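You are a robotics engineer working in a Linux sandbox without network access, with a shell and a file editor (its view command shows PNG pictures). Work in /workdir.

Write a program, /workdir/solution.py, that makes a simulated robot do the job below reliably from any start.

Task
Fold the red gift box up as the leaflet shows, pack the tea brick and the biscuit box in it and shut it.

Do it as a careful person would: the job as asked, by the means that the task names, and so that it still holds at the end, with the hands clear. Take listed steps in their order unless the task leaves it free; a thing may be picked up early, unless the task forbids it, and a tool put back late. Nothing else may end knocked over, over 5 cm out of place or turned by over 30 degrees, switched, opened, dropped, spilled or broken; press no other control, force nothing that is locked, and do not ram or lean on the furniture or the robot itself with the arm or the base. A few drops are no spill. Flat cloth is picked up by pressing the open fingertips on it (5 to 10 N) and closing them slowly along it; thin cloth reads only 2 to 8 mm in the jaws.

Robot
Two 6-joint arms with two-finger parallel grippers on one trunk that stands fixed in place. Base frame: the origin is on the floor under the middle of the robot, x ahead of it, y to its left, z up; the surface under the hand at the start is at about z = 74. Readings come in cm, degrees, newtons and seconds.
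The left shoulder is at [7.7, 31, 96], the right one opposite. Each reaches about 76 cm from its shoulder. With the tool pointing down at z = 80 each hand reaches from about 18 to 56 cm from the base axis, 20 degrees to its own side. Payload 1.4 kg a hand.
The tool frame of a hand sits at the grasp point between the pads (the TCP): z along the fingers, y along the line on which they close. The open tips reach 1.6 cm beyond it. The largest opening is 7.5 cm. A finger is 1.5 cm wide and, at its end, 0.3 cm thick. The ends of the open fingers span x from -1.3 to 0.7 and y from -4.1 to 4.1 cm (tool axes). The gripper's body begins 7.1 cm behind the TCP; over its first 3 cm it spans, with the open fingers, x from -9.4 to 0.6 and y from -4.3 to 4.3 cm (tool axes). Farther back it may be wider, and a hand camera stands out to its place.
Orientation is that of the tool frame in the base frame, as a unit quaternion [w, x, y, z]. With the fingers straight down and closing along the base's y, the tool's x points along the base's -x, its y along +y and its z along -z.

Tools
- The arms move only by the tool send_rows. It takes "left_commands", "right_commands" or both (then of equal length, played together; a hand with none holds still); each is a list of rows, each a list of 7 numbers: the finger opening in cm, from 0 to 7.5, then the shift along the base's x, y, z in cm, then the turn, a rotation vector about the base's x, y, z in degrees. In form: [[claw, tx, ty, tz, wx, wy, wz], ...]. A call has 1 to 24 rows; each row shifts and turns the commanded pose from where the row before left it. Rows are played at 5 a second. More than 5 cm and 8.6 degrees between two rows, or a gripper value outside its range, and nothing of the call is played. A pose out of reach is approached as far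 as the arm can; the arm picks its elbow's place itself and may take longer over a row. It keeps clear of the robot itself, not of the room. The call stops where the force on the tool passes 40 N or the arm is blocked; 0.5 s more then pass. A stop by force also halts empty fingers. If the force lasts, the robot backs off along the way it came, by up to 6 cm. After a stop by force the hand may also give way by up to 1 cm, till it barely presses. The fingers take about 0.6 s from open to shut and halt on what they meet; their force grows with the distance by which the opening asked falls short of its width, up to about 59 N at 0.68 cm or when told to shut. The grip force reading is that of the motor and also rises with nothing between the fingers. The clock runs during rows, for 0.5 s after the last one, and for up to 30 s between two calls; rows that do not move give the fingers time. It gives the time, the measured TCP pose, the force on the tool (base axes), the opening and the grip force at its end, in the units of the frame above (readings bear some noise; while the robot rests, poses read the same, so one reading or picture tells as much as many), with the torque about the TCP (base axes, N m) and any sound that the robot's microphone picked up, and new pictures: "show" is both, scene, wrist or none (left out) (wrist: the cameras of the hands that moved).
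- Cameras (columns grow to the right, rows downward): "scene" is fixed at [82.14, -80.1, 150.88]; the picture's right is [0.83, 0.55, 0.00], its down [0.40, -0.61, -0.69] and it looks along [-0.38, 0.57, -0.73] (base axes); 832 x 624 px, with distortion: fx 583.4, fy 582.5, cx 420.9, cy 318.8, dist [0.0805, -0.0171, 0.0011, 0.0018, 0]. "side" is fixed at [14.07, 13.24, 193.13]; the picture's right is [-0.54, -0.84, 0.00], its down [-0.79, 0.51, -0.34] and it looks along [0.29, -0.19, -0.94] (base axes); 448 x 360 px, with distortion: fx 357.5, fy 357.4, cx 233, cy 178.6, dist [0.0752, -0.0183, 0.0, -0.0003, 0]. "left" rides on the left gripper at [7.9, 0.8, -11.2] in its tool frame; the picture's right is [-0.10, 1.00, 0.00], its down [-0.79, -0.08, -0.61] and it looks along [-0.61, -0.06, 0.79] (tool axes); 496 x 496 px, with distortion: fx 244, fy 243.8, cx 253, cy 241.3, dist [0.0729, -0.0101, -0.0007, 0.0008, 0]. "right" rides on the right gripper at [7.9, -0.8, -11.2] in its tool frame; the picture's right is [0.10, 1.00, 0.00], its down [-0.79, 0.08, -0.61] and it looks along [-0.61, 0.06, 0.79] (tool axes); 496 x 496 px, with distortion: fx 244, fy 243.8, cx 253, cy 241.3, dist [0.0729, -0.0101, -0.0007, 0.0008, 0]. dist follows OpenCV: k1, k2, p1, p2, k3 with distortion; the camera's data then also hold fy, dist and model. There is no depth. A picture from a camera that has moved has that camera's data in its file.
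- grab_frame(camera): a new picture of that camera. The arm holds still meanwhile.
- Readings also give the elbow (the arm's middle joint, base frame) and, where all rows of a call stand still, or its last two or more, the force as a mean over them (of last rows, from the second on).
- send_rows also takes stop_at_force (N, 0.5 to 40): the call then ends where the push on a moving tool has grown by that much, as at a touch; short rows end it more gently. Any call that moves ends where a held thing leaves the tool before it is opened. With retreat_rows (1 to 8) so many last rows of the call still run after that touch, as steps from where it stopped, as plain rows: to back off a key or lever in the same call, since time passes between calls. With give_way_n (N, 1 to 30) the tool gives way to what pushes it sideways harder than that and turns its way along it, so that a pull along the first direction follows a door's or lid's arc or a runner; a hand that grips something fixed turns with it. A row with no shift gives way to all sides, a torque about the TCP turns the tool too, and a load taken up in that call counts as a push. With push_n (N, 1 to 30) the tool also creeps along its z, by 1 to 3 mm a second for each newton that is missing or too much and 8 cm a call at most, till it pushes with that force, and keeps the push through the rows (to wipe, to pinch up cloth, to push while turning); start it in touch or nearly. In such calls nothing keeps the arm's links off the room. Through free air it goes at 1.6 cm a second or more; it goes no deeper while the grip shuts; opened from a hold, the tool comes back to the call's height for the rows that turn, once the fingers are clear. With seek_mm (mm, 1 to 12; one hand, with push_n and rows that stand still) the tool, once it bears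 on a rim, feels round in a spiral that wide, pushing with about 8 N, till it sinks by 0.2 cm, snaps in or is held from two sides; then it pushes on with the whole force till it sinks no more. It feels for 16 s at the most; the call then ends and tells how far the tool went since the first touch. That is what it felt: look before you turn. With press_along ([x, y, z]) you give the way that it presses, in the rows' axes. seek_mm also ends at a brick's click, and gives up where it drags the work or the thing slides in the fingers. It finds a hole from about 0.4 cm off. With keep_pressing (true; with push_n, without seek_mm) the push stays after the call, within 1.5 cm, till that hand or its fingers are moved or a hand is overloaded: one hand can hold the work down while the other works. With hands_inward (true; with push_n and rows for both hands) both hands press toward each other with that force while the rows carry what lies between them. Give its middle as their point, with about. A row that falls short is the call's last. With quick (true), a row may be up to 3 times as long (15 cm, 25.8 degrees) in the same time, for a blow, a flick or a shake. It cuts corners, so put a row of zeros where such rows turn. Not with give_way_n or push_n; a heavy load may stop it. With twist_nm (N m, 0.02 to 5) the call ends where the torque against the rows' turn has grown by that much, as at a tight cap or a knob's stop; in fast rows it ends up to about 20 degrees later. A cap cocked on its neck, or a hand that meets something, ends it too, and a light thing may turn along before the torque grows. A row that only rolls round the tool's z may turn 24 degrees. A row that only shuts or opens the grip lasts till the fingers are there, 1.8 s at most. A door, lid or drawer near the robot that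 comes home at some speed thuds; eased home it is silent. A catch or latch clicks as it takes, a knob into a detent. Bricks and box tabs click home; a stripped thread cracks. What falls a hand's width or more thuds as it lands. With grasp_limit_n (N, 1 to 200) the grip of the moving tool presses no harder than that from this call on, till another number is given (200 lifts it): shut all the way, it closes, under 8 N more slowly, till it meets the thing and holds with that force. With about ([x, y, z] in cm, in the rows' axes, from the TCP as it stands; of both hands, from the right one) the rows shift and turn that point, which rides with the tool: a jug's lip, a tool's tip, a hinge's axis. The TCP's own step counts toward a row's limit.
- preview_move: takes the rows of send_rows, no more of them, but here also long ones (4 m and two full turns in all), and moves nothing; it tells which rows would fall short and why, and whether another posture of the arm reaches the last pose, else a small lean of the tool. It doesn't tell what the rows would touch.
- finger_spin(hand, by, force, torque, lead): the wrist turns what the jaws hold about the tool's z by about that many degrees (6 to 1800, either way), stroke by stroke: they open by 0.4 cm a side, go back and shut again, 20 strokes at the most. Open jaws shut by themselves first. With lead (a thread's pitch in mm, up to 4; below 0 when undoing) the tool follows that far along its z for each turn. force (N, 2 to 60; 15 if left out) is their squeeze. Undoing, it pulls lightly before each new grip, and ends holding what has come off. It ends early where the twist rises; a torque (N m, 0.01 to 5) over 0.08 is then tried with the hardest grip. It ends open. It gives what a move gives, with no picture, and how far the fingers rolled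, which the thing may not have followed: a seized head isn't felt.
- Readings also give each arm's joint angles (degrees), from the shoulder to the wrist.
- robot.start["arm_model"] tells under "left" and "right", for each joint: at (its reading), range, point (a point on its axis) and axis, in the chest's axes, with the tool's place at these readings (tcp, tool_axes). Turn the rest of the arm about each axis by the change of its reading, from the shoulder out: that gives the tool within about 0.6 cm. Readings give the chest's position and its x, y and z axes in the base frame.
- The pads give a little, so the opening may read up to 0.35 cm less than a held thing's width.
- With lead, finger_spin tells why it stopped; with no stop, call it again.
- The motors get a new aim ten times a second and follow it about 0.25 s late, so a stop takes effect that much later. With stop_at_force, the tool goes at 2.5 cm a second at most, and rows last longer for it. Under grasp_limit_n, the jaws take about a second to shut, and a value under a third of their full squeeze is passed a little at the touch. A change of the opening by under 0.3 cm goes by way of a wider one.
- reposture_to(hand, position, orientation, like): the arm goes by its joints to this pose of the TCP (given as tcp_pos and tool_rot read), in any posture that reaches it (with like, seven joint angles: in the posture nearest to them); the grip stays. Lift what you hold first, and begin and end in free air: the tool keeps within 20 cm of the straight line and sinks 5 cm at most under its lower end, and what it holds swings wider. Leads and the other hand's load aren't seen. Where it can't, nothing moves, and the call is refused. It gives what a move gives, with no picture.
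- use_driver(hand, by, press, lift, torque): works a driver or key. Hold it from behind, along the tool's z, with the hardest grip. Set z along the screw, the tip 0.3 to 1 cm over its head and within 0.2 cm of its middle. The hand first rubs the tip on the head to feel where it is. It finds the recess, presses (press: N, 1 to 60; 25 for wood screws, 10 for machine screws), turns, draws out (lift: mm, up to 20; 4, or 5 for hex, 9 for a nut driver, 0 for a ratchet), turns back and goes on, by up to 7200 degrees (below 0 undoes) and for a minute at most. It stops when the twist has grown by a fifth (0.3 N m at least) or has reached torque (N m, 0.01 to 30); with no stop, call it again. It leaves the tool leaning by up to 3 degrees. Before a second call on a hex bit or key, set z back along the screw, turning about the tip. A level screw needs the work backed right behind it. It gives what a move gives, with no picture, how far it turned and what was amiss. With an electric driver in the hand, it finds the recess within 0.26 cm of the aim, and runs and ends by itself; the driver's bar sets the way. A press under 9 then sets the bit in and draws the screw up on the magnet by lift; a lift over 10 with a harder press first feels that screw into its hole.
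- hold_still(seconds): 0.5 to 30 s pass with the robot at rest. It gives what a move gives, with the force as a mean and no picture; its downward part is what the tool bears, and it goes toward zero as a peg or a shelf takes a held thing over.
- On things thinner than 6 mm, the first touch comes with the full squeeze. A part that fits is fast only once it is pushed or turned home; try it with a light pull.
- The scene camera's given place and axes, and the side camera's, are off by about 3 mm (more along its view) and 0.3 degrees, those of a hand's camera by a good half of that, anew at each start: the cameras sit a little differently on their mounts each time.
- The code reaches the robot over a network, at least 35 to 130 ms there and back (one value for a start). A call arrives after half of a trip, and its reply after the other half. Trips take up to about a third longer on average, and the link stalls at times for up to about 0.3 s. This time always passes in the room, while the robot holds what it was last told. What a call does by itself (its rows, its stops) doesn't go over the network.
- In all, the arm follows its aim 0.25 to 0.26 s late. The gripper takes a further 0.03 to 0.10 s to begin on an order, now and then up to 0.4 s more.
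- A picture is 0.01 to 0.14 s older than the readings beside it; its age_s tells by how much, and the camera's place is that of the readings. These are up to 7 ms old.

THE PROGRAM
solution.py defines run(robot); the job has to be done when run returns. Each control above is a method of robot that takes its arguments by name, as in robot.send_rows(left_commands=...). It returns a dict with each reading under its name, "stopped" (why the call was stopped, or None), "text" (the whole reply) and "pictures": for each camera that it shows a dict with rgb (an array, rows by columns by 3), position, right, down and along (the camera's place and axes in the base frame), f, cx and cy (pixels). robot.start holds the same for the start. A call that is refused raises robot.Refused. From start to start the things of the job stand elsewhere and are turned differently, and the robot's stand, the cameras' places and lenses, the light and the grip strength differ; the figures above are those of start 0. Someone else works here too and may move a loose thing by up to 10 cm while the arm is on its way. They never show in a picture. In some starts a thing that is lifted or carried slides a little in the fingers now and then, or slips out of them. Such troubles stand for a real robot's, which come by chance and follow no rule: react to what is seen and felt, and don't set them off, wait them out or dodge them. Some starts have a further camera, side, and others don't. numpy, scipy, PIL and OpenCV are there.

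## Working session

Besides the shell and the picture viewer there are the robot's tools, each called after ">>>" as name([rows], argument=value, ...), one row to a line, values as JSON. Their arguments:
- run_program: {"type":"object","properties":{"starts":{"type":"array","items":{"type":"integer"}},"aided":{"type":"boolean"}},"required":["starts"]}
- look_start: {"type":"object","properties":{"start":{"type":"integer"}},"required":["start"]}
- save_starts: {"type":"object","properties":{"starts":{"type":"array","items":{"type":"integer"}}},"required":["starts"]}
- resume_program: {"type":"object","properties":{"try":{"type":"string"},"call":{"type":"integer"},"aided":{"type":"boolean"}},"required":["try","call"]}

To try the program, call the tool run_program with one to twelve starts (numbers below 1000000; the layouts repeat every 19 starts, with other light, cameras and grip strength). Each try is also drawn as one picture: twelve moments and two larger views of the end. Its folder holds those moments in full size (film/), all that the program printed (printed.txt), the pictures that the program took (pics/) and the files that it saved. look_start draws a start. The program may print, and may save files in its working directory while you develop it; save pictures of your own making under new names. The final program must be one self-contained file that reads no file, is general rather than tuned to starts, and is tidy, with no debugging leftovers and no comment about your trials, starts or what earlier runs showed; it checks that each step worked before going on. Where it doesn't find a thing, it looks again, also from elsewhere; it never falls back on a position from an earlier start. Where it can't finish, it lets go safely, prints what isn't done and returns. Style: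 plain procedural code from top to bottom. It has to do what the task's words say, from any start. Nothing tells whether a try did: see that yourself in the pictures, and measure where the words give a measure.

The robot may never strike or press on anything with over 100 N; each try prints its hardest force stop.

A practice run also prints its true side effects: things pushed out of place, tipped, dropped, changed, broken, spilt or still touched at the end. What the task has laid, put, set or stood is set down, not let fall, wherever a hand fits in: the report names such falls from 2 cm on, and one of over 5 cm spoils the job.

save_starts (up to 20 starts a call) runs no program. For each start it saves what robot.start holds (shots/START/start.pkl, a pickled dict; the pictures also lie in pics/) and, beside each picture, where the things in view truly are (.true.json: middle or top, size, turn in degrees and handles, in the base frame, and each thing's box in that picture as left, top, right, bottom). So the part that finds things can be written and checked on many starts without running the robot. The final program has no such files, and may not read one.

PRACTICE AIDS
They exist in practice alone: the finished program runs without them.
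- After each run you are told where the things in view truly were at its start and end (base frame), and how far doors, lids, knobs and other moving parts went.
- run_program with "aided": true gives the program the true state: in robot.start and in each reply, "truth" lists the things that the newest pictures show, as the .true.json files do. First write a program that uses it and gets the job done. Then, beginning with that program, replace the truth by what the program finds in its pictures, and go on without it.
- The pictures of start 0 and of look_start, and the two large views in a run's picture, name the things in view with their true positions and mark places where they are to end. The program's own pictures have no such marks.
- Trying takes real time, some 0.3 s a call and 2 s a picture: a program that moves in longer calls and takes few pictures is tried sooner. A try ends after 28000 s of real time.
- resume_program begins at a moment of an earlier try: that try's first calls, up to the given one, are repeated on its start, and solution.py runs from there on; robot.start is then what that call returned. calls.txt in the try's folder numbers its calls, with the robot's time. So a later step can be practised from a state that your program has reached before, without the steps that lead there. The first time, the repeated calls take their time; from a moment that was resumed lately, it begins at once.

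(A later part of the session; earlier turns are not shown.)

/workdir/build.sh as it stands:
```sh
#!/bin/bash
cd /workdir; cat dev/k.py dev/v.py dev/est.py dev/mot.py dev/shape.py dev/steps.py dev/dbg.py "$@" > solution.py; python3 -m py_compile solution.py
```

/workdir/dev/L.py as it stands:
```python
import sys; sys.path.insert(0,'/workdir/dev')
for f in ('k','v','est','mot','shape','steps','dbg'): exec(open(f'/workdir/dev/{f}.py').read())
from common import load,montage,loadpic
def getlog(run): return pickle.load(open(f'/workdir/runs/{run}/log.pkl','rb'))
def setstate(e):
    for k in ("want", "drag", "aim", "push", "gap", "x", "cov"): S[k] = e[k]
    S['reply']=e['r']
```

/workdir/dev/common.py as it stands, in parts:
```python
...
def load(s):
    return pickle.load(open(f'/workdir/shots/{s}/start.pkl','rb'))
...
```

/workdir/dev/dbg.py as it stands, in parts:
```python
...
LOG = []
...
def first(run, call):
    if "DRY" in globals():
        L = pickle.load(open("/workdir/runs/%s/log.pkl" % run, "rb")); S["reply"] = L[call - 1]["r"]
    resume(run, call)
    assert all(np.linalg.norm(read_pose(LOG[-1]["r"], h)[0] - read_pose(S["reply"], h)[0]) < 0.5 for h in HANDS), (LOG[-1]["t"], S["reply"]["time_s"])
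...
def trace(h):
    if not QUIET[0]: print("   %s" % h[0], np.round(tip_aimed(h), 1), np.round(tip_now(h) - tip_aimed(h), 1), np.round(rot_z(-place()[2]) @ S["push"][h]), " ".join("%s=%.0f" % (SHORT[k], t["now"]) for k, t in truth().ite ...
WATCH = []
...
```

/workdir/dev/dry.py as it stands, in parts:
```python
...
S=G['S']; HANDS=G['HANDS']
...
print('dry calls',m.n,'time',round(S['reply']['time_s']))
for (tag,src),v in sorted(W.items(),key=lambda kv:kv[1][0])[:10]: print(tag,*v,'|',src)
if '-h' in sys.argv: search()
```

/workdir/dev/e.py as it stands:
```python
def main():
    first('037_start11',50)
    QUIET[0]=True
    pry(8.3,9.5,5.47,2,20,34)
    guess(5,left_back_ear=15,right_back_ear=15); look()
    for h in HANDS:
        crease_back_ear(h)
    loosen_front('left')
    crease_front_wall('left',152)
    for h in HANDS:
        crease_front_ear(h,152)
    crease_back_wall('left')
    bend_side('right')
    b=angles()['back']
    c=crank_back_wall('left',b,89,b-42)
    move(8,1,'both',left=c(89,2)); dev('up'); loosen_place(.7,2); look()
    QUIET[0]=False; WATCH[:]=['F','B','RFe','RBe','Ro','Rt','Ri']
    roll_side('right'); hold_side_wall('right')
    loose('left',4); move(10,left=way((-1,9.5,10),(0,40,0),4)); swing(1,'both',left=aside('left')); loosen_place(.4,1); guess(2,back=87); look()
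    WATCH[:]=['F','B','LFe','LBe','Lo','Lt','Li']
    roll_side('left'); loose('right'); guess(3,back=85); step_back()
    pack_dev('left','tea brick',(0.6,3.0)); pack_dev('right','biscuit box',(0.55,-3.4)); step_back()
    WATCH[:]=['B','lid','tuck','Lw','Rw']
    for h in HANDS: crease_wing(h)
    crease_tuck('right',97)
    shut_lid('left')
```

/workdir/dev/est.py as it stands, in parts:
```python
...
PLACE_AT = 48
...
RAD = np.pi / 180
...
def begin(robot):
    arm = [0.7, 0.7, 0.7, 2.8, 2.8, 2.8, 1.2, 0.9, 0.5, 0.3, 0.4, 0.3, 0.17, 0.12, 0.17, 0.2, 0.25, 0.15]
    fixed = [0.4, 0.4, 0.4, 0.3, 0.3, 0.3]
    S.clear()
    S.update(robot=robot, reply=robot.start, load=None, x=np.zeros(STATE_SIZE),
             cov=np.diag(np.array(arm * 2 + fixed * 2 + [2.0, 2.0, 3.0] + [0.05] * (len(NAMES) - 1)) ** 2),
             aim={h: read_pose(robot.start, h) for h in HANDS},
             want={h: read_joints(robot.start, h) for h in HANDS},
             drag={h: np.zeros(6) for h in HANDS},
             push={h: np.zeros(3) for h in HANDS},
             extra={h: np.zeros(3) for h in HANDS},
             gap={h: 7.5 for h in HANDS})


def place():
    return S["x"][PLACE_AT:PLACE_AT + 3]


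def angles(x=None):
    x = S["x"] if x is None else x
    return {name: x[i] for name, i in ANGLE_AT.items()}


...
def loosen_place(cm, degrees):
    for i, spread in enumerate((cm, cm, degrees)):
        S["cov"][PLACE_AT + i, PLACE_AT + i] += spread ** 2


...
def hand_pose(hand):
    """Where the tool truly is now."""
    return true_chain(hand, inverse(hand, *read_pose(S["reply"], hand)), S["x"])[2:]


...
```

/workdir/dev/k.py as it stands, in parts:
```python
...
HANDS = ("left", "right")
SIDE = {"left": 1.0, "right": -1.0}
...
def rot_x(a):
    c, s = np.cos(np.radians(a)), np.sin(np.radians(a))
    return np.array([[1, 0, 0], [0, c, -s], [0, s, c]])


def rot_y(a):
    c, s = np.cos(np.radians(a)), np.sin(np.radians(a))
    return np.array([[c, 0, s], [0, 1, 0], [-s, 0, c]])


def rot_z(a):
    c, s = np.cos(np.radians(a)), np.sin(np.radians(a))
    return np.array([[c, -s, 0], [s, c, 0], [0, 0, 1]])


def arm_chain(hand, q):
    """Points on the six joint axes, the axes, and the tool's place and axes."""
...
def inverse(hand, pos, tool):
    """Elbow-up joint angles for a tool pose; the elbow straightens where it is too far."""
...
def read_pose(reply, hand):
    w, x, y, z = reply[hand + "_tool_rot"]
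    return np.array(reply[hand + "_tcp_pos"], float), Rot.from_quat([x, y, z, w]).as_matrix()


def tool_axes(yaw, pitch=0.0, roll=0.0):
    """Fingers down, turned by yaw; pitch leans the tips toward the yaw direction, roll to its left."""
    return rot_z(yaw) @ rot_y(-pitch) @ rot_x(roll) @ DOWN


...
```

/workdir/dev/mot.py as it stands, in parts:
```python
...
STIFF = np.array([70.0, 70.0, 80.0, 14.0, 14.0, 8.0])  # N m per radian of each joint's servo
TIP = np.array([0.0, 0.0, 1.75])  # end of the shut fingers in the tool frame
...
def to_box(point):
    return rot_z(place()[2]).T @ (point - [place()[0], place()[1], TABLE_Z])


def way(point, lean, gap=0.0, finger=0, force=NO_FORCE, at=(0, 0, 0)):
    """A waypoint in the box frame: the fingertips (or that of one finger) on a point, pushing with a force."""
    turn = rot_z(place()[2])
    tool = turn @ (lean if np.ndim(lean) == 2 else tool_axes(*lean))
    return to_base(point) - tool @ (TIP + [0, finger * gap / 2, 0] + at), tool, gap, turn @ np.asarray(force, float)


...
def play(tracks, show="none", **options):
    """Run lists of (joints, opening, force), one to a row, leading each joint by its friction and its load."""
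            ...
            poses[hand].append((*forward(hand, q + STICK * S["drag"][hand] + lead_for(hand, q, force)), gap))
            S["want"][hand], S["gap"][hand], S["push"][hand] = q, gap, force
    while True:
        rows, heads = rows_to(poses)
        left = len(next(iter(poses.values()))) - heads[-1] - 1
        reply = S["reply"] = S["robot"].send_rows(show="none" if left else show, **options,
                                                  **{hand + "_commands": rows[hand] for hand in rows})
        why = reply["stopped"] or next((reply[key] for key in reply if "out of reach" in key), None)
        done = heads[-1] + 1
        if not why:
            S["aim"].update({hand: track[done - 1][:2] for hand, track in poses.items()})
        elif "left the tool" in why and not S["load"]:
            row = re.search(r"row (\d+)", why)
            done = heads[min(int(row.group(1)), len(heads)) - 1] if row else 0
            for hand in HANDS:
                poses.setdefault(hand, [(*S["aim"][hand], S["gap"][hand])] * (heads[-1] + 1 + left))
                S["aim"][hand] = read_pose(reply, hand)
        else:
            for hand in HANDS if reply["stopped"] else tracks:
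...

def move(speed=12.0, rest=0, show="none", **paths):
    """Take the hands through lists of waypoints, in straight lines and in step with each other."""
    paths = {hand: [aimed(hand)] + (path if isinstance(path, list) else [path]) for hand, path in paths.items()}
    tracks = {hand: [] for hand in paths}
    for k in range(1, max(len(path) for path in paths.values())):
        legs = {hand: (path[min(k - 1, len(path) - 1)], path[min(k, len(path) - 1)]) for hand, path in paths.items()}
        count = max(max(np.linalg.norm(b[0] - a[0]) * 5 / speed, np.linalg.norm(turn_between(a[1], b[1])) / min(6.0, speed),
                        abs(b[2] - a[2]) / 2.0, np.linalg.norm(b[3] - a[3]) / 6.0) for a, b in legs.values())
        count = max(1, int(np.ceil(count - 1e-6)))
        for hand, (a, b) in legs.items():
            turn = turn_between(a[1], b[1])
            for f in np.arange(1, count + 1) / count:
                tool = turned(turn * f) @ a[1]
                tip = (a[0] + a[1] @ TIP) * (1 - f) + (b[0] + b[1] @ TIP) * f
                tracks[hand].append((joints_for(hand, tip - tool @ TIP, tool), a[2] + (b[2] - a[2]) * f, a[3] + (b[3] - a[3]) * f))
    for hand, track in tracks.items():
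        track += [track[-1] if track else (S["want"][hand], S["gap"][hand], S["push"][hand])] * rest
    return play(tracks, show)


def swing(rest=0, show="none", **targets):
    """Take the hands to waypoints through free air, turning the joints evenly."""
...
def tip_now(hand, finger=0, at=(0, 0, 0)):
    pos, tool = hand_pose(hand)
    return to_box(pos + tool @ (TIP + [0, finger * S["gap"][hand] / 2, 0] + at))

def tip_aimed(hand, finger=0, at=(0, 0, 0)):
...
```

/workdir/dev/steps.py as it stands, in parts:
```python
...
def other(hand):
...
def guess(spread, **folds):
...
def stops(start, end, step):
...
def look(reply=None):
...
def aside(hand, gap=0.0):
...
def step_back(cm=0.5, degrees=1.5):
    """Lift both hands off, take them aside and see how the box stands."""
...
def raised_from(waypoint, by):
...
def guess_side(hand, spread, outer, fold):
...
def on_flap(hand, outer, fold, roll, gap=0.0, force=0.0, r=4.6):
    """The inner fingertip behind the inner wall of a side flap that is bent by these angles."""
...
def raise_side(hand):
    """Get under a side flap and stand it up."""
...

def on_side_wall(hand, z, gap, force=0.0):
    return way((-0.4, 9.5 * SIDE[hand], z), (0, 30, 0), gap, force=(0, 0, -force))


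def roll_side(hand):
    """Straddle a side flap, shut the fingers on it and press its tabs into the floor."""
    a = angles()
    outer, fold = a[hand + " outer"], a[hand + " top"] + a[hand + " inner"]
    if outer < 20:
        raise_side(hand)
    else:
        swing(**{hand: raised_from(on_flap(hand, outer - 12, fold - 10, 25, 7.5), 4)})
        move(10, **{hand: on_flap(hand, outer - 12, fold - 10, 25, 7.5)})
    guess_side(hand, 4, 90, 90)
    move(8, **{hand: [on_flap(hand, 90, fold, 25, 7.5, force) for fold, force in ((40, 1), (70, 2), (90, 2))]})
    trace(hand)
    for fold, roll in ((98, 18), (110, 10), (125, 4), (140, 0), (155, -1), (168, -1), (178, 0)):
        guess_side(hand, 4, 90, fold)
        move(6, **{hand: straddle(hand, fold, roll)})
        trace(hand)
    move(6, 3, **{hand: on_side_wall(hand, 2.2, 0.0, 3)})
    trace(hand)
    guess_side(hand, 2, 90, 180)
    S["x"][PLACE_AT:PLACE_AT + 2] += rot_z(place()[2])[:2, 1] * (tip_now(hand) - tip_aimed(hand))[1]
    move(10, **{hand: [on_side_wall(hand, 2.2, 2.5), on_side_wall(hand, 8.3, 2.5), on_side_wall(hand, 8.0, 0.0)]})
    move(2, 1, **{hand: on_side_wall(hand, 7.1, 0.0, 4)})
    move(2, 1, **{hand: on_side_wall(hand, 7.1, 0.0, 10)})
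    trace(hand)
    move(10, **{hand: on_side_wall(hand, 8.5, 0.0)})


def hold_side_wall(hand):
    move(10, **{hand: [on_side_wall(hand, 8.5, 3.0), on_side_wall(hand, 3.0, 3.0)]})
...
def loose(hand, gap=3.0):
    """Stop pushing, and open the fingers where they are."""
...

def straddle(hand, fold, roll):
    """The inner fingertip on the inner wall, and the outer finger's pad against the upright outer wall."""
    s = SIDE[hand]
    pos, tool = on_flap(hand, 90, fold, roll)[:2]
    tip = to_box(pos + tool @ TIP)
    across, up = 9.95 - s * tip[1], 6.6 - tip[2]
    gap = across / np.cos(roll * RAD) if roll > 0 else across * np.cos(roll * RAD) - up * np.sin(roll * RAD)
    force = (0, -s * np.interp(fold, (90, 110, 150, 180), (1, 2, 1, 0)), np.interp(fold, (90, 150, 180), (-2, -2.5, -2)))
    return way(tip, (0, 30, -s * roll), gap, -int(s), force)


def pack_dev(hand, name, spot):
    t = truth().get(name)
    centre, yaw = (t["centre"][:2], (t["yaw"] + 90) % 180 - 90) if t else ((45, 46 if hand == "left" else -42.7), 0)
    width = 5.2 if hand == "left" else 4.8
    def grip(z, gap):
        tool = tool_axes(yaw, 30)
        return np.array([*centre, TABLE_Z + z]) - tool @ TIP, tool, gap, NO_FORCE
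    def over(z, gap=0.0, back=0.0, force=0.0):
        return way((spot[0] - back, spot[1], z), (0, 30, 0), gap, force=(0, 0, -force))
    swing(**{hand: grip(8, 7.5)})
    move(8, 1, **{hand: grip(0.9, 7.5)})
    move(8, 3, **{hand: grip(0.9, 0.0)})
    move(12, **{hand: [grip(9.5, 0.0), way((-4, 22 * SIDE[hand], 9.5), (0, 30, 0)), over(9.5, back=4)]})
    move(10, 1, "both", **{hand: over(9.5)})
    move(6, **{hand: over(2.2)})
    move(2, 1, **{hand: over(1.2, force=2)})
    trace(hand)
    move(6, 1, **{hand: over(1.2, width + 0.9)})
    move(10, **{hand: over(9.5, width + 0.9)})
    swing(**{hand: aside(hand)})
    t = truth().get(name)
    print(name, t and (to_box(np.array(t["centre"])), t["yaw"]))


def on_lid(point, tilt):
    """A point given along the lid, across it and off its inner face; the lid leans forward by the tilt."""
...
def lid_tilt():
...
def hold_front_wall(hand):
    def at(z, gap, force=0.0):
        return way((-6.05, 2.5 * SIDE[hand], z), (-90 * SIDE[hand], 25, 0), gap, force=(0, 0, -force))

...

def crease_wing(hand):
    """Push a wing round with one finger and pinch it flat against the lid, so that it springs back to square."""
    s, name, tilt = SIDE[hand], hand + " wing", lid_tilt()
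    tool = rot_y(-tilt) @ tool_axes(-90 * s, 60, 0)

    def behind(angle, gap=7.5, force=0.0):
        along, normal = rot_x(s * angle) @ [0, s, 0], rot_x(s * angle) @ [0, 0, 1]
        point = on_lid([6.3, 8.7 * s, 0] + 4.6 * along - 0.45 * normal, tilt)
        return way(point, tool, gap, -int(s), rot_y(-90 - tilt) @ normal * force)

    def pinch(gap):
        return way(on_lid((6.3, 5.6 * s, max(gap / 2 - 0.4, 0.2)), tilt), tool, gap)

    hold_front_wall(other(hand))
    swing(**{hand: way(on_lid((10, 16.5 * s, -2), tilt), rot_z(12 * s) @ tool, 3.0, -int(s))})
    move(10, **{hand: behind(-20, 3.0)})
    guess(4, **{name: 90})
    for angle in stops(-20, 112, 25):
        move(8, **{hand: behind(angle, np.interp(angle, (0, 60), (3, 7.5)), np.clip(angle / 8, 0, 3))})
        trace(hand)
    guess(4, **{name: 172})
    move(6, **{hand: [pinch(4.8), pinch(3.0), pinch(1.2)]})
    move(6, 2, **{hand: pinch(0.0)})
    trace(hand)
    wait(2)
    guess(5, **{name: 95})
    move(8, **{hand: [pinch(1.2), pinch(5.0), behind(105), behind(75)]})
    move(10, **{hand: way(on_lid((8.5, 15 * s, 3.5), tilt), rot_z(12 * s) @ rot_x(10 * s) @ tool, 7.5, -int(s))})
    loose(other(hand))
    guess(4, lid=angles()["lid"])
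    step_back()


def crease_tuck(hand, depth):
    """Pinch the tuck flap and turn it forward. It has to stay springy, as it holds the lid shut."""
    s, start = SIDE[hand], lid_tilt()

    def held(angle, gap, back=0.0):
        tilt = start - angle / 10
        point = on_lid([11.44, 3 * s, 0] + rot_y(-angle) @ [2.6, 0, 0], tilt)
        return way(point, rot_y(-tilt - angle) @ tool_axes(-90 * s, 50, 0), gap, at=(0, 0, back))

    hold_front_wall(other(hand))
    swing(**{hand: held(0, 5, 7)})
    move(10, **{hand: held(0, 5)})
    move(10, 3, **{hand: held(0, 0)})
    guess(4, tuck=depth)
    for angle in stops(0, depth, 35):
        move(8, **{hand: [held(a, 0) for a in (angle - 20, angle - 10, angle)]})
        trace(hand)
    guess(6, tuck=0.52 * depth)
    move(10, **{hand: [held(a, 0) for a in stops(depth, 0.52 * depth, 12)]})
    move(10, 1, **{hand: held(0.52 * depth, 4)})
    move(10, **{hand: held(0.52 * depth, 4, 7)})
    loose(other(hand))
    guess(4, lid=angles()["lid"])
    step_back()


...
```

```bash
cd /workdir && python3 - <<'E'
p='/workdir/dev/steps.py'; t=open(p).read()
def sub(name_from,name_to,new):
    global t
    a=t.index('def '+name_from+'('); b=t.index('def '+name_to+'(')
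    t=t[:a]+new.strip('\n')+'\n\n\n'+t[b:]
sub('on_side_wall','loose','''
def on_side_wall(hand, z, gap, force=0.0):
    """Astride a side wall, leaning so far that the palm can bear on its top."""
    return way((2.8, 9.5 * SIDE[hand], z), (0, 46, 0), gap, force=(0, 0, -force))


def roll_side(hand):
    """Straddle a side flap, shut the fingers on it and press its tabs into the floor."""
    a = angles()
    outer, fold = a[hand + " outer"], a[hand + " top"] + a[hand + " inner"]
    if outer < 20:
        raise_side(hand)
    else:
        swing(**{hand: raised_from(on_flap(hand, outer - 12, fold - 10, 25, 7.5), 4)})
        move(10, **{hand: on_flap(hand, outer - 12, fold - 10, 25, 7.5)})
    guess_side(hand, 4, 90, 90)
    move(8, **{hand: [on_flap(hand, 90, fold, 25, 7.5, force) for fold, force in ((40, 1), (70, 2), (90, 2))]})
    trace(hand)
    for fold, roll in ((98, 18), (110, 10), (125, 4), (140, 0), (155, -1), (168, -1)):
        guess_side(hand, 4, 90, fold)
        move(6, **{hand: straddle(hand, fold, roll)})
    trace(hand)
    guess_side(hand, 2, 90, 180)
    move(4, 1, **{hand: on_side_wall(hand, 2.2, 1.15)})
    trace(hand)
    for z, force in ((1.6, 2), (1.2, 4), (1.1, 8), (1.1, 12), (1.1, 16)):
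        move(2, 1, **{hand: on_side_wall(hand, z, 1.15, force)})
        trace(hand)
    move(6, 2, **{hand: on_side_wall(hand, 1.1, 0.0, 12)})
    trace(hand)
    S["x"][PLACE_AT:PLACE_AT + 2] += rot_z(place()[2])[:2, 1] * (tip_now(hand) - tip_aimed(hand))[1]
''')
sub('straddle','pack_dev','''
def straddle(hand, fold, roll):
    """The inner fingertip on the inner wall, and the outer finger's pad against the upright outer wall."""
    s = SIDE[hand]
    pos, tool = on_flap(hand, 90, fold, roll)[:2]
    ahead = np.interp(fold, (110, 168), (0, 3.2))
    tip = to_box(pos + tool @ TIP) + [ahead, 0, 0]
    across, up = 9.95 - s * tip[1], 6.6 - tip[2]
    gap = across / np.cos(roll * RAD) if roll > 0 else across * np.cos(roll * RAD) - up * np.sin(roll * RAD)
    force = (0, -s * np.interp(fold, (90, 110, 150, 180), (1, 2, 1, 0)), np.interp(fold, (90, 150, 180), (-2, -2.5, -2)))
    return way(tip, (0, 30 + 5 * ahead, -s * roll), gap, -int(s), force)
''')
t=t.replace("return way((-6.05, 2.5 * SIDE[hand], z), (-90 * SIDE[hand], 25, 0)","return way((-6.05, 5 * SIDE[hand], z), (-90 * SIDE[hand], 30, 0)")
sub('crease_wing','crease_tuck','''
def crease_wing(hand):
    """Twist a wing square, then pinch it flat against the lid, so that it springs back to square and no farther."""
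    s, name, tilt = SIDE[hand], hand + " wing", lid_tilt()
    tool = rot_y(-tilt) @ tool_axes(-90 * s, 55, 0)

    def held(angle, gap, r=3.0):
        point = on_lid([6.3, 8.7 * s, 0] + rot_x(s * angle) @ [0, r * s, 0], tilt)
        return way(point, rot_y(-tilt) @ tool_axes(s * (angle - 90), 48, 0), gap)

    def behind(angle, force=0.0, r=4.5):
        along, normal = rot_x(s * angle) @ [0, s, 0], rot_x(s * angle) @ [0, 0, 1]
        point = on_lid([6.3, 8.7 * s, 0] + r * along - 0.45 * normal, tilt)
        return way(point, tool, 7.5, -int(s), rot_y(-90 - tilt) @ normal * force)

    def pinch(gap):
        return way(on_lid((6.3, 5.6 * s, max(gap / 2 - 0.4, 0.2)), tilt), tool, gap)

    hold_front_wall(other(hand))
    swing(**{hand: raised_from(held(12, 4.5, 7.0), 2)})
    move(10, **{hand: held(5, 4.5)})
    move(10, 2, **{hand: held(5, 0)})
    guess(4, **{name: 105})
    move(10, **{hand: [held(a, 0) for a in stops(5, 105, 12)]})
    trace(hand)
    guess(4, **{name: 52})
    move(12, **{hand: [held(a, 0) for a in stops(105, 52, 15)]})
    move(12, **{hand: [held(52, 3), held(52, 3, 7.0), behind(25, r=7.0), behind(35)]})
    trace(hand)
    guess(4, **{name: 112})
    move(8, **{hand: [behind(a, (a - 50) / 20) for a in stops(50, 112, 20)]})
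    trace(hand)
    guess(4, **{name: 172})
    move(6, **{hand: [pinch(4.8), pinch(3.0), pinch(1.2)]})
    move(6, 2, **{hand: pinch(0.0)})
    trace(hand)
    guess(5, **{name: 90})
    move(8, **{hand: [pinch(1.2), pinch(5.0), behind(105), behind(75), behind(60, r=7.0)]})
    loose(other(hand))
    guess(4, lid=angles()["lid"])
    step_back()
''')
open(p,'w').write(t)
open('/workdir/dev/e.py','w').write('''def main():
    first('045_start11',187)
    WATCH[:]=['B','Ro','Rt','Ri']
    roll_side('right')
    loose('left',4); move(10,left=way((-1,9.5,10),(0,40,0),4)); swing(1,'both',left=aside('left')); loosen_place(.4,1); guess(2,back=87); look()
    WATCH[:]=['B','Lo','Lt','Li']
    roll_side('left'); loose('right',2.5); loose('left',2.5); guess(3,back=85); step_back()
    pack_dev('left','tea brick',(0.6,3.0)); pack_dev('right','biscuit box',(0.55,-3.4)); step_back()
    WATCH[:]=['B','lid','tuck','Lw','Rw']
    for h in HANDS: crease_wing(h)
    crease_tuck('right',100)
''')
E
./build.sh dev/e.py && python3 dev/dry.py 11
```

```text
dry calls 113 time 597
CARD -1.3 right finger tuck 52 of 10 | move(10, **{hand: [held(a, 0) for a in stops(depth, 0.52 * depth, 12)]
CARD -1.1 right finger tuck 100 of 7 | move(8, **{hand: [held(a, 0) for a in (angle - 20, angle - 10, angle)]
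CARD -0.9 left finger left wing 90 of 9 | move(8, **{hand: [pinch(1.2), pinch(5.0), behind(105), behind(75), beh
CARD -0.6 left finger left wing 0 of 5 | move(10, 2, **{hand: held(5, 0)})
CARD -0.5 left finger left wing 172 of 3 | move(6, 2, **{hand: pinch(0.0)})
CARD -0.4 left finger front 90 of 6 | move(10, 1, **{hand: [raised(hand, 0), raised(hand, 0, gap)]})
CARD -0.4 left finger front 90 of 5 | move(10, 3, **{hand: at(3.6, 0)})
CARD -0.4 left finger front 90 of 3 | move(10, **{hand: at(3.6, 0, 14)})
CARD -0.3 left finger left wing 52 of 12 | move(12, **{hand: [held(a, 0) for a in stops(105, 52, 15)]})
CARD -0.3 right finger tuck 0 of 6 | move(10, 3, **{hand: held(0, 0)})
```

```bash
cd /workdir && sed -i "s/for (tag,src),v in sorted(W.items(),key=lambda kv:kv\[1\]\[0\])\[:10\]:/for (tag,src),v in [kv for kv in sorted(W.items(),key=lambda kv:kv[1][0]) if '-f' in sys.argv or not (kv[0][0]=='CARD' and kv[1][2]=='finger')][:10]:/" dev/dry.py && python3 dev/dry.py 11
```

```text
dry calls 113 time 597
CARD -0.2 left grip tuck 0 of 4 | move(6, **{hand: [pinch(4.8), pinch(3.0), pinch(1.2)]})
CARD -0.1 left grip left inner 90 of 2 | move(2, 1, **{hand: on_side_wall(hand, z, 1.15, force)})
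CARD -0.1 left grip left inner 90 of 3 | move(6, 2, **{hand: on_side_wall(hand, 1.1, 0.0, 12)})
CARD -0.1 left wrist tuck 52 of 4 | move(14, **both(lambda h: [raised(h, 0), raised(h, max(0.0, 9.5 - tip_
```

```bash
cd /workdir && sed -i 's/tool = rot_y(-tilt) @ tool_axes(-90 \* s, 55, 0)/tool = rot_y(-tilt) @ tool_axes(-90 * s, 61, 0)/; s/(-90 \* SIDE\[hand\], 30, 0), gap, force=(0, 0, -force))/(-90 * SIDE[hand], 42, 0), gap, force=(0, 0, -force))/' dev/steps.py && ./build.sh dev/e.py && python3 dev/dry.py 11
```

```text
dry calls 113 time 597
CARD -0.1 left grip left inner 90 of 2 | move(2, 1, **{hand: on_side_wall(hand, z, 1.15, force)})
CARD -0.1 left grip left inner 90 of 3 | move(6, 2, **{hand: on_side_wall(hand, 1.1, 0.0, 12)})
```

>>> resume_program(try="045_start11", call=187, aided=true)

```text
start 11: the program ran to its end; ended at 446 s after 37 calls; force stops 1, the hardest at 43 N; side effects: gift box right side is still touched; gift box right inner is still touched; gift box left side is still touched; gift box left inner is still touched; gift box right roll is still touched; gift box left roll is still touched; picture: runs/046_start11/film.png
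truly, at the start (base frame, cm): red gift box middle [37.1, 5.5, 74.1], turned -77.0 degrees; tea brick middle [39.8, 43.6, 75.0], turned 19.0 degrees; red gift box inside top [37.5, 5.6, 74.3], turned -77.0 degrees; biscuit box middle [48.0, -23.2, 74.9], turned -136.0 degrees; red gift box left inner wall middle [32.4, 25.1, 74.1], turned to 0.0 degrees (shut 90.0, open 0.0); red gift box left wall top middle [33.2, 21.7, 74.1], turned to 0.0 degrees (shut 90.0, open 0.0); red gift box right inner wall middle [41.7, -14.2, 74.1], turned to 0.0 degrees (shut 90.0, open 0.0); red gift box left outer wall middle [34.1, 18.2, 74.1], turned to -0.0 degrees (shut 90.0, open 0.0); red gift box left front ear middle [25.5, 15.2, 74.1], turned to -0.0 degrees (shut 90.0, open 0.0); red gift box right wall top middle [40.9, -10.8, 74.1], turned to 0.0 degrees (shut 90.0, open 0.0); red gift box right front ear middle [31.1, -8.4, 74.1], turned to -0.0 degrees (shut 90.0, open 0.0); red gift box left back ear middle [43.1, 19.4, 74.1], turned to 0.0 degrees (shut 90.0, open 0.0)
truly, at the end (base frame, cm): red gift box middle [39.2, 11.1, 74.2], turned -89.0 degrees; tea brick middle [44.9, 45.8, 75.0], turned 0.0 degrees; red gift box inside top [39.6, 11.1, 74.4], turned -89.0 degrees; biscuit box middle [45.0, -42.6, 74.9], turned -180.0 degrees; red gift box left outer wall middle [39.0, 21.0, 77.5], turned to 90.1 degrees (shut 90.0, open 0.0); red gift box right outer wall middle [39.3, 1.3, 77.5], turned to 89.9 degrees (shut 90.0, open 0.0); red gift box right inner wall middle [39.3, 1.9, 77.7], turned to 105.0 degrees (shut 90.0, open 0.0); red gift box left inner wall middle [39.0, 20.2, 77.8], turned to 108.0 degrees (shut 90.0, open 0.0); red gift box right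 back ear middle [42.9, 1.7, 77.7], turned to 89.6 degrees (shut 90.0, open 0.0); red gift box left front ear middle [35.6, 20.6, 77.4], turned to 89.7 degrees (shut 90.0, open 0.0); red gift box left back ear middle [42.7, 20.7, 77.7], turned to 89.7 degrees (shut 90.0, open 0.0); red gift box right wall top middle [39.2, 1.6, 80.8], turned to 75.3 degrees (shut 90.0, open 0.0); red gift box right front ear middle [35.9, 1.6, 77.4], turned to 89.5 degrees (shut 90.0, open 0.0); red gift box left wall top middle [39.0, 20.6, 80.8], turned to 69.1 degrees (shut 90.0, open 0.0); red gift box back wall middle [45.4, 11.2, 77.5], turned to 83.2 degrees (shut 90.0, open 0.0); red gift box front wall middle [33.1, 11.1, 77.4], turned to 87.6 degrees (shut 90.0, open 0.0)
truly, parts that move: red gift box left inner wall turns from 90 (shut) to 0 (open) degrees: 0 at the start, 0 to 108 on the way, 108 at the end; red gift box left wall top turns from 90 (shut) to 0 (open) degrees: 0 at the start, 0 to 99.4 on the way, 69.1 at the end; red gift box right inner wall turns from 90 (shut) to 0 (open) degrees: 0 at the start, 0 to 136.9 on the way, 105 at the end; red gift box left outer wall turns from 90 (shut) to 0 (open) degrees: -0 at the start, -0.1 to 90.4 on the way, 90.1 at the end; red gift box left front ear turns from 90 (shut) to 0 (open) degrees: -0 at the start, -28.4 to 153.7 on the way, 89.7 at the end; red gift box right wall top turns from 90 (shut) to 0 (open) degrees: 0 at the start, 0 to 75.5 on the way, 75.3 at the end; red gift box right front ear turns from 90 (shut) to 0 (open) degrees: -0 at the start, -28.4 to 153.4 on the way, 89.5 at the end; red gift box left back ear turns from 90 (shut) to 0 (open) degrees: 0 at the start, 0 to 172 on the way, 89.7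 at the end
   r [-0.9 -8.3  6.2] [-0.2 -0.6 -0.7] [ 0.  0. -2.] Rt=24 Ri=76 Ro=90 B=89
   r [ 2.8 -8.9  2.3] [-0.7  0.1 -0.4] [ 0.  0. -2.] Ri=131 Ro=90 Rt=33 B=89
   r [ 2.7 -9.4  2.2] [-0.5  0.2 -0.2] [0. 0. 0.] Ro=90 Ri=125 Rt=51 B=89
   r [ 2.8 -9.5  1.6] [-0.7  0.3  0.2] [ 0.  0. -2.] Ro=90 Ri=123 Rt=53 B=89
   r [ 2.8 -9.5  1.2] [-0.7  0.2  0.5] [ 0.  0. -4.] Ro=90 Ri=122 Rt=54 B=89
   r [ 2.8 -9.5  1.1] [-0.7  0.3  0.4] [ 0.  0. -8.] Ro=90 Ri=117 Rt=60 B=89
   r [ 2.8 -9.5  1.1] [-0.8  0.3  0.2] [  0.   0. -12.] Ro=90 Ri=108 Rt=70 B=89
   r [ 2.8 -9.5  1.1] [-0.9  0.3 -0.1] [  0.   0. -16.] Ro=90 Ri=108 Rt=70 B=89
   r [ 2.8 -9.6  1.1] [-0.8  0.2  0.1] [  0.   0. -12.] Ro=90 Ri=105 Rt=75 B=89
#208 look 0.56 [38.5 11.1  1.5] ([38.6, 11.1], 2.0, 0) F 90/88 B 88/89 LFe 87/? LBe 94/? Lt 15/4 Li 3/12 RFe 91/90 RBe 95/90 Ro 91/90 Rt 90/75 Ri 90/105
   raised Li=21 Lt=11 Lo=87 B=88 
   l [-1.1  8.1  6.2] [-0.2 -0.1 -0.3] [ 0. -0. -2.] Lt=58 Li=36 Lo=90
   l [2.7 8.7 2.3] [-1.   0.4 -0.6] [ 0. -0. -2.] Li=87 Lo=89 Lt=81 B=83
   l [2.8 9.5 2.2] [-1.   0.  -0.4] [0. 0. 0.] Lo=90 Li=106 Lt=70 B=83
   l [2.8 9.5 1.6] [-1.   0.   0.1] [ 0.  0. -2.] Lo=90 Li=106 Lt=70 B=83
   l [2.8 9.5 1.2] [-1.   0.1  0.4] [ 0.  0. -4.] Lo=90 Li=106 Lt=70 B=83
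   l [2.8 9.5 1.1] [-1.2  0.1  0.2] [ 0.  0. -8.] Lo=90 Li=106 Lt=70 B=83
TROUBLE stopped in row 2 (left hand): the force on the tool passed its limit at 43 N (the readings are from after the stop); the commanded pose is now the measured one
```

```bash
cd /workdir && cat > /tmp/s2.py <<'E'
exec(open('/workdir/dev/L.py').read())
L=getlog(sys.argv[1])
for i in range(int(sys.argv[2]),min(len(L),int(sys.argv[3]))+1):
    e=L[i-1]; setstate(e); r=e['r']
    print(i,*['%s %s F%s T%s g%.2f'%(h[0],np.round(tip_now(h),1),np.round(rot_z(-place()[2])@r[h+'_ft_force']),np.round(r[h+'_torque'],1),r[h+'_finger_gap']) for h in sys.argv[4:]])
E
python3 /tmp/s2.py 046_start11 197 204 right; python3 /tmp/s2.py 046_start11 218 230 left right; ls runs/046_start11/ runs/046_start11/film
```

```text
197 r [ 2.2 -9.2  2. ] F[-1.  2. -1.] T[0.1 0.  0. ] g1.17
198 r [ 2.1 -9.1  2. ] F[-0.  0. -0.] T[0.1 0.  0. ] g1.24
199 r [ 2.1 -9.3  1.8] F[-4. -1.  6.] T[-0.1  0.2 -0.1] g1.20
200 r [ 2.1 -9.3  1.6] F[-5. -3. 13.] T[-0.1  0.4 -0. ] g1.15
201 r [ 2.2 -9.2  1.9] F[1. 1. 1.] T[ 0. -0.  0.] g1.15
202 r [ 2.1 -9.2  1.5] F[-9. -3. 19.] T[-0.2  0.5 -0.2] g1.13
203 r [ 2.  -9.2  1.3] F[-5. -1. 24.] T[-0.3  0.8 -0.3] g1.12
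204 r [ 1.9 -9.3  1. ] F[-4. -1. 28.] T[-0.2  1.2 -0.2] g1.13
218 l [1.6 9.1 1.8] F[-0. -0.  1.] T[ 0. -0.  0.] g2.25 r [ 1.8 -9.4  1.8] F[0. 0. 1.] T[-0.  -0.  -0.1] g0.83
219 l [1.7 9.2 1.7] F[-5.  1. 11.] T[0.  0.5 0. ] g2.29 r [ 1.6 -9.4  1.2] F[-3. -2. 24.] T[-0.3  1.2 -0.2] g0.82
220 l [1.8 9.6 1.8] F[-4. -1. 14.] T[-0.   1.5  0.3] g1.27 r [ 1.6 -9.4  1.2] F[-4. -1. 25.] T[-0.3  1.3 -0.3] g0.82
221 l [1.8 9.5 1.7] F[-7. -1. 25.] T[0.  2.1 0.4] g1.26 r [ 1.6 -9.4  1.2] F[-5. -2. 26.] T[-0.2  1.3 -0.3] g0.82
222 l [1.8 9.6 1.6] F[-10.  -0.  33.] T[0.  2.8 0.4] g1.27 r [ 1.6 -9.4  1.2] F[-5. -1. 23.] T[-0.3  1.1 -0.4] g0.82
223 l [1.6 9.7 1.3] F[-9.  1. 36.] T[-0.   2.8  0.4] g1.26 r [ 1.6 -9.4  1.2] F[-4. -1. 24.] T[-0.3  1.2 -0.4] g0.82
224 l [2.  9.6 1.9] F[-3.  1.  8.] T[-0.   0.5 -0.1] g1.17 r [ 2.  -9.4  1.8] F[ 1. -1.  0.] T[0.1 0.1 0. ] g0.83
runs/046_start11/:
calls.txt
film
film.png
log.pkl
pics
printed.txt
solution.py

runs/046_start11/film:
00_96s.png
01_108s.png
02_129s.png
03_144s.png
04_174s.png
05_196s.png
06_242s.png
07_272s.png
08_337s.png
09_378s.png
10_423s.png
11_446s.png
```

```bash
cd /workdir && cat > /tmp/s3.py <<'E'
exec(open('/workdir/dev/L.py').read())
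L=getlog(sys.argv[1])
for i,h in ((203,'right'),(204,'right'),(219,'left'),(221,'left'),(222,'left'),(223,'left'),(223,'right')):
    e=L[i-1]; setstate(e); r=e['r']
    q=inverse(h,*read_pose(r,h)); qc=inverse(h,*S['aim'][h]); pts,ax,pos,tool=arm_chain(h,q)
    tau=np.sum(ax*(np.cross(pos-pts,r[h+'_ft_force'])/100+r[h+'_torque']),1)
    print(i,h,'dq',np.round(q-qc,1),'k*dq',np.round((q-qc)*RAD*STIFF,1),'JtW',np.round(tau,1),'pitch',np.round(np.degrees(np.arccos(-hand_pose(h)[1][2,2])),1))
E
python3 /tmp/s3.py 046_start11
```

```text
203 right dq [ 0.7 -6.1 -2.9 -3.4  2.5  0.1] k*dq [ 0.9 -7.4 -4.  -0.8  0.6  0. ] JtW [ 1.1 -8.8 -4.1 -0.7  0.8  0. ] pitch 44.6
204 right dq [ 0.7 -7.2 -3.6 -5.3  3.5  0.1] k*dq [ 0.9 -8.8 -5.1 -1.3  0.8  0. ] JtW [  0.8 -10.6  -5.3  -1.2   0.7  -0. ] pitch 44.3
219 left dq [ 0.1 -1.5  0.   0.4 -0.2  0.2] k*dq [ 0.1 -1.8  0.   0.1 -0.   0. ] JtW [ 0.4 -2.2  0.1  0.   0.1 -0.1] pitch 44.2
221 left dq [ 0.6 -3.4 -0.3  2.6  0.5  1.5] k*dq [ 0.7 -4.2 -0.4  0.6  0.1  0.2] JtW [ 0.7 -4.8 -1.  -0.  -0.2  0.3] pitch 44.2
222 left dq [ 0.5 -4.9 -0.6  2.2  0.7  1.4] k*dq [ 0.6 -5.9 -0.9  0.5  0.2  0.2] JtW [ 0.8 -6.4 -1.1 -0.  -0.2  0.2] pitch 44.2
223 left dq [ 0.4 -5.7 -1.2  0.1  1.   1.4] k*dq [ 0.5 -7.  -1.7  0.   0.2  0.2] JtW [ 0.3 -7.2 -1.5 -0.3  0.1  0.2] pitch 43.6
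223 right dq [ 0.1 -5.8 -3.  -4.1  2.4 -0.1] k*dq [ 0.2 -7.  -4.1 -1.   0.6 -0. ] JtW [ 0.6 -8.8 -4.1 -0.7  0.7  0.1] pitch 44.8
```

View /workdir/runs/046_start11/film/11_446s.png

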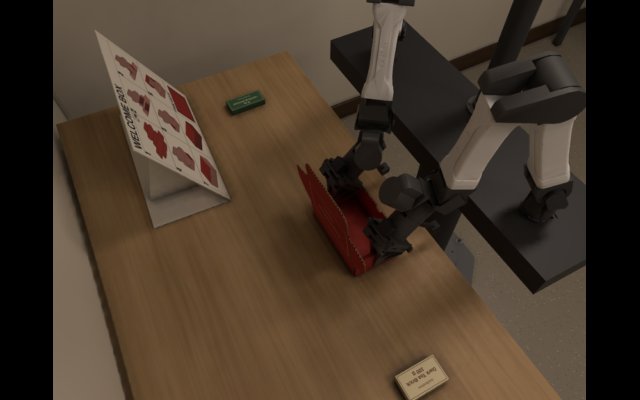

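```bash
cd /workdir && cat >> /tmp/s3.py <<'E'
    print('    q',np.round(q),'wrist',np.round(pts[4],1),'elbow',np.round(pts[2],1))
E
python3 /tmp/s3.py 046_start11 | tail -6; python3 - <<'E'
import sys; sys.path.insert(0,'/workdir/dev')
import common
s=common.load(11); print([ (j['at'],j['range']) for j in s['arm_model']['left']['joints']] if 'joints' in s['arm_model']['left'] else s['arm_model']['left'])
E
ls runs/046_start11/pics | tail -8
```

```text
222 left dq [ 0.5 -4.9 -0.6  2.2  0.7  1.4] k*dq [ 0.6 -5.9 -0.9  0.5  0.2  0.2] JtW [ 0.8 -6.4 -1.1 -0.  -0.2  0.2] pitch 44.2
    q [ 22.  21. 151. -35. 107.  19.] wrist [30.  20.1 91.8] elbow [ 16.6  25.6 120.6]
223 left dq [ 0.4 -5.7 -1.2  0.1  1.   1.4] k*dq [ 0.5 -7.  -1.7  0.   0.2  0.2] JtW [ 0.3 -7.2 -1.5 -0.3  0.1  0.2] pitch 43.6
    q [ 22.  22. 151. -35. 107.  19.] wrist [29.9 20.2 91.6] elbow [ 16.8  25.5 120.5]
223 right dq [ 0.1 -5.8 -3.  -4.1  2.4 -0.1] k*dq [ 0.2 -7.  -4.1 -1.   0.6 -0. ] JtW [ 0.6 -8.8 -4.1 -0.7  0.7  0.1] pitch 44.8
    q [ 53.  39. 112.  -5. 125.  44.] wrist [29.8  2.1 91.9] elbow [ 17.1 -15.1 116.5]
{'at': [-42.64, 4.56, 0.0, 96.36, 78.54, 90.36, -42.56], 'range': [[-148.0, 173.0], [-88.0, 118.0], [0.0, 0.0], [2.0, 175.0], [-88.0, 88.0], [2.0, 178.0], [-118.0, 118.0]], 'point': [[6.0, 30.0, -4.09], [7.47, 31.35, 0.0], [7.47, 31.35, 0.0], [9.02, 32.78, 26.32], [27.55, 49.84, 27.56], [30.5, 52.57, 20.2], [27.61, 49.93, 16.63]], 'axis': [[0.0, 0.0, -1.0], [-0.6774, 0.7356, 0.0], [0.0, 0.0, 0.0], [-0.6774, 0.7356, 0.0], [-0.6774, 0.7356, 0.0], [0.7355, 0.6774, 0.0093], [-0.0026, -0.0109, 0.9999]], 'slides': [False, False, False, False, False, False, False], 'tcp': [23.24, 50.07, 3.52], 'tool_axes': [[-1.0, -0.0015, -0.0027], [-0.0015, 0.9999, 0.0109], [0.0026, 0.0109, -0.9999]]}
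228_left.json
228_left.png
228_scene.json
228_scene.png
250_left.json
250_left.png
250_scene.json
250_scene.png
```

```bash
cd /workdir && python3 - <<'E'
p='/workdir/dev/steps.py'; t=open(p).read()
a=t.index('    move(4, 1, **{hand: on_side_wall(hand, 2.2, 1.15)})'); b=t.index('    S["x"][PLACE_AT:PLACE_AT + 2] += rot_z(place()[2])[:2, 1]')
t=t[:a]+'''    S["clicks"] = 0
    move(4, 4, squeeze=12, **{hand: on_side_wall(hand, 2.1, 0.0)})
    trace(hand)
    for z in (1.5, 1.2, 0.9, 0.6, 0.3, 0.0):
        move(2, 1, **{hand: on_side_wall(hand, z, 0.0)})
        trace(hand)
        if S["clicks"] >= 2 or S["reply"][hand + "_ft_force"][2] > 22:
            break
    move(6, 2, squeeze=200, **{hand: on_side_wall(hand, z + 0.1, 0.0)})
    trace(hand)
'''+t[b:]
t=t.replace('''def on_side_wall(hand, z, gap, force=0.0):''','def on_side_wall(hand, z, gap):').replace("return way((2.8, 9.5 * SIDE[hand], z), (0, 46, 0), gap, force=(0, 0, -force))","return way((3.4, 9.5 * SIDE[hand], z), (0, 45, 0), gap)")
t=t.replace("ahead = np.interp(fold, (110, 168), (0, 3.2))","ahead = np.interp(fold, (110, 168), (0, 3.75))").replace("30 + 5 * ahead","30 + 4 * ahead").replace("np.interp(fold, (90, 150, 180), (-2, -2.5, -2)))","np.interp(fold, (90, 140, 168), (-2, -2.5, 0)))")
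open(p,'w').write(t)
p='/workdir/dev/mot.py'; t=open(p).read()
t=t.replace('def move(speed=12.0, rest=0, show="none", **paths):','def move(speed=12.0, rest=0, show="none", squeeze=None, **paths):')
t=t.replace('''    return play(tracks, show)


def swing''','''    return play(tracks, show, **({"grasp_limit_n": squeeze} if squeeze else {}))


def swing''')
t=t.replace('''        done = heads[-1] + 1
        if not why:''','''        done = heads[-1] + 1
        S["clicks"] += reply.get("heard", "").count("click")
        if not why:''')
open(p,'w').write(t)
p='/workdir/dev/est.py'; t=open(p).read()
t=t.replace("load=None,","load=None, clicks=0,")
open(p,'w').write(t)
p='/workdir/dev/dbg.py'; t=open(p).read()
t=t.replace('''np.round(rot_z(-place()[2]) @ S["push"][h]), " "''','''np.round(rot_z(-place()[2]) @ S["push"][h]), "F", np.round(rot_z(-place()[2]) @ S["reply"][h + "_ft_force"]), "g%.2f" % S["reply"][h + "_finger_gap"], " "''').replace('print("   %s" % h[0], np.round(tip_aimed(h), 1)','print(" #%d %s" % (len(LOG), h[0]), np.round(tip_aimed(h), 1)')
open(p,'w').write(t)
E
./build.sh dev/e.py && python3 dev/dry.py 11; python3 - <<'E'
import pickle
L=pickle.load(open('/workdir/runs/045_start11/log.pkl','rb'))
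print([ (i,repr(e['r'].get('heard'))) for i,e in enumerate(L) if 'heard' in e['r']], list(L[-1]['r'].keys()))
E
```

```text
dry calls 115 time 600
CARD -1.1 left grip left inner 90 of 2 | move(2, 1, **{hand: on_side_wall(hand, z, 0.0)})
CARD -1.0 left grip left inner 90 of 3 | move(6, 2, squeeze=200, **{hand: on_side_wall(hand, z + 0.1, 0.0)})
CARD -1.0 left grip left inner 90 of 4 | move(10, 1, **{hand: [raised(hand, 0), raised(hand, 0, gap)]})
[(224, "'click, click'")] ['stopped', 'text', 'time_s', 'left_tcp_pos', 'left_tool_rot', 'left_ft_force', 'left_torque', 'left_finger_gap', 'left_grip_force', 'left_joint angles', 'left_elbow', 'right_tcp_pos', 'right_tool_rot', 'right_ft_force', 'right_torque', 'right_finger_gap', 'right_grip_force', 'right_joint angles', 'right_elbow', "left joints allow a turn about the tool's z of", 'chest position', 'chest axes', 'truth', 'pictures']
```

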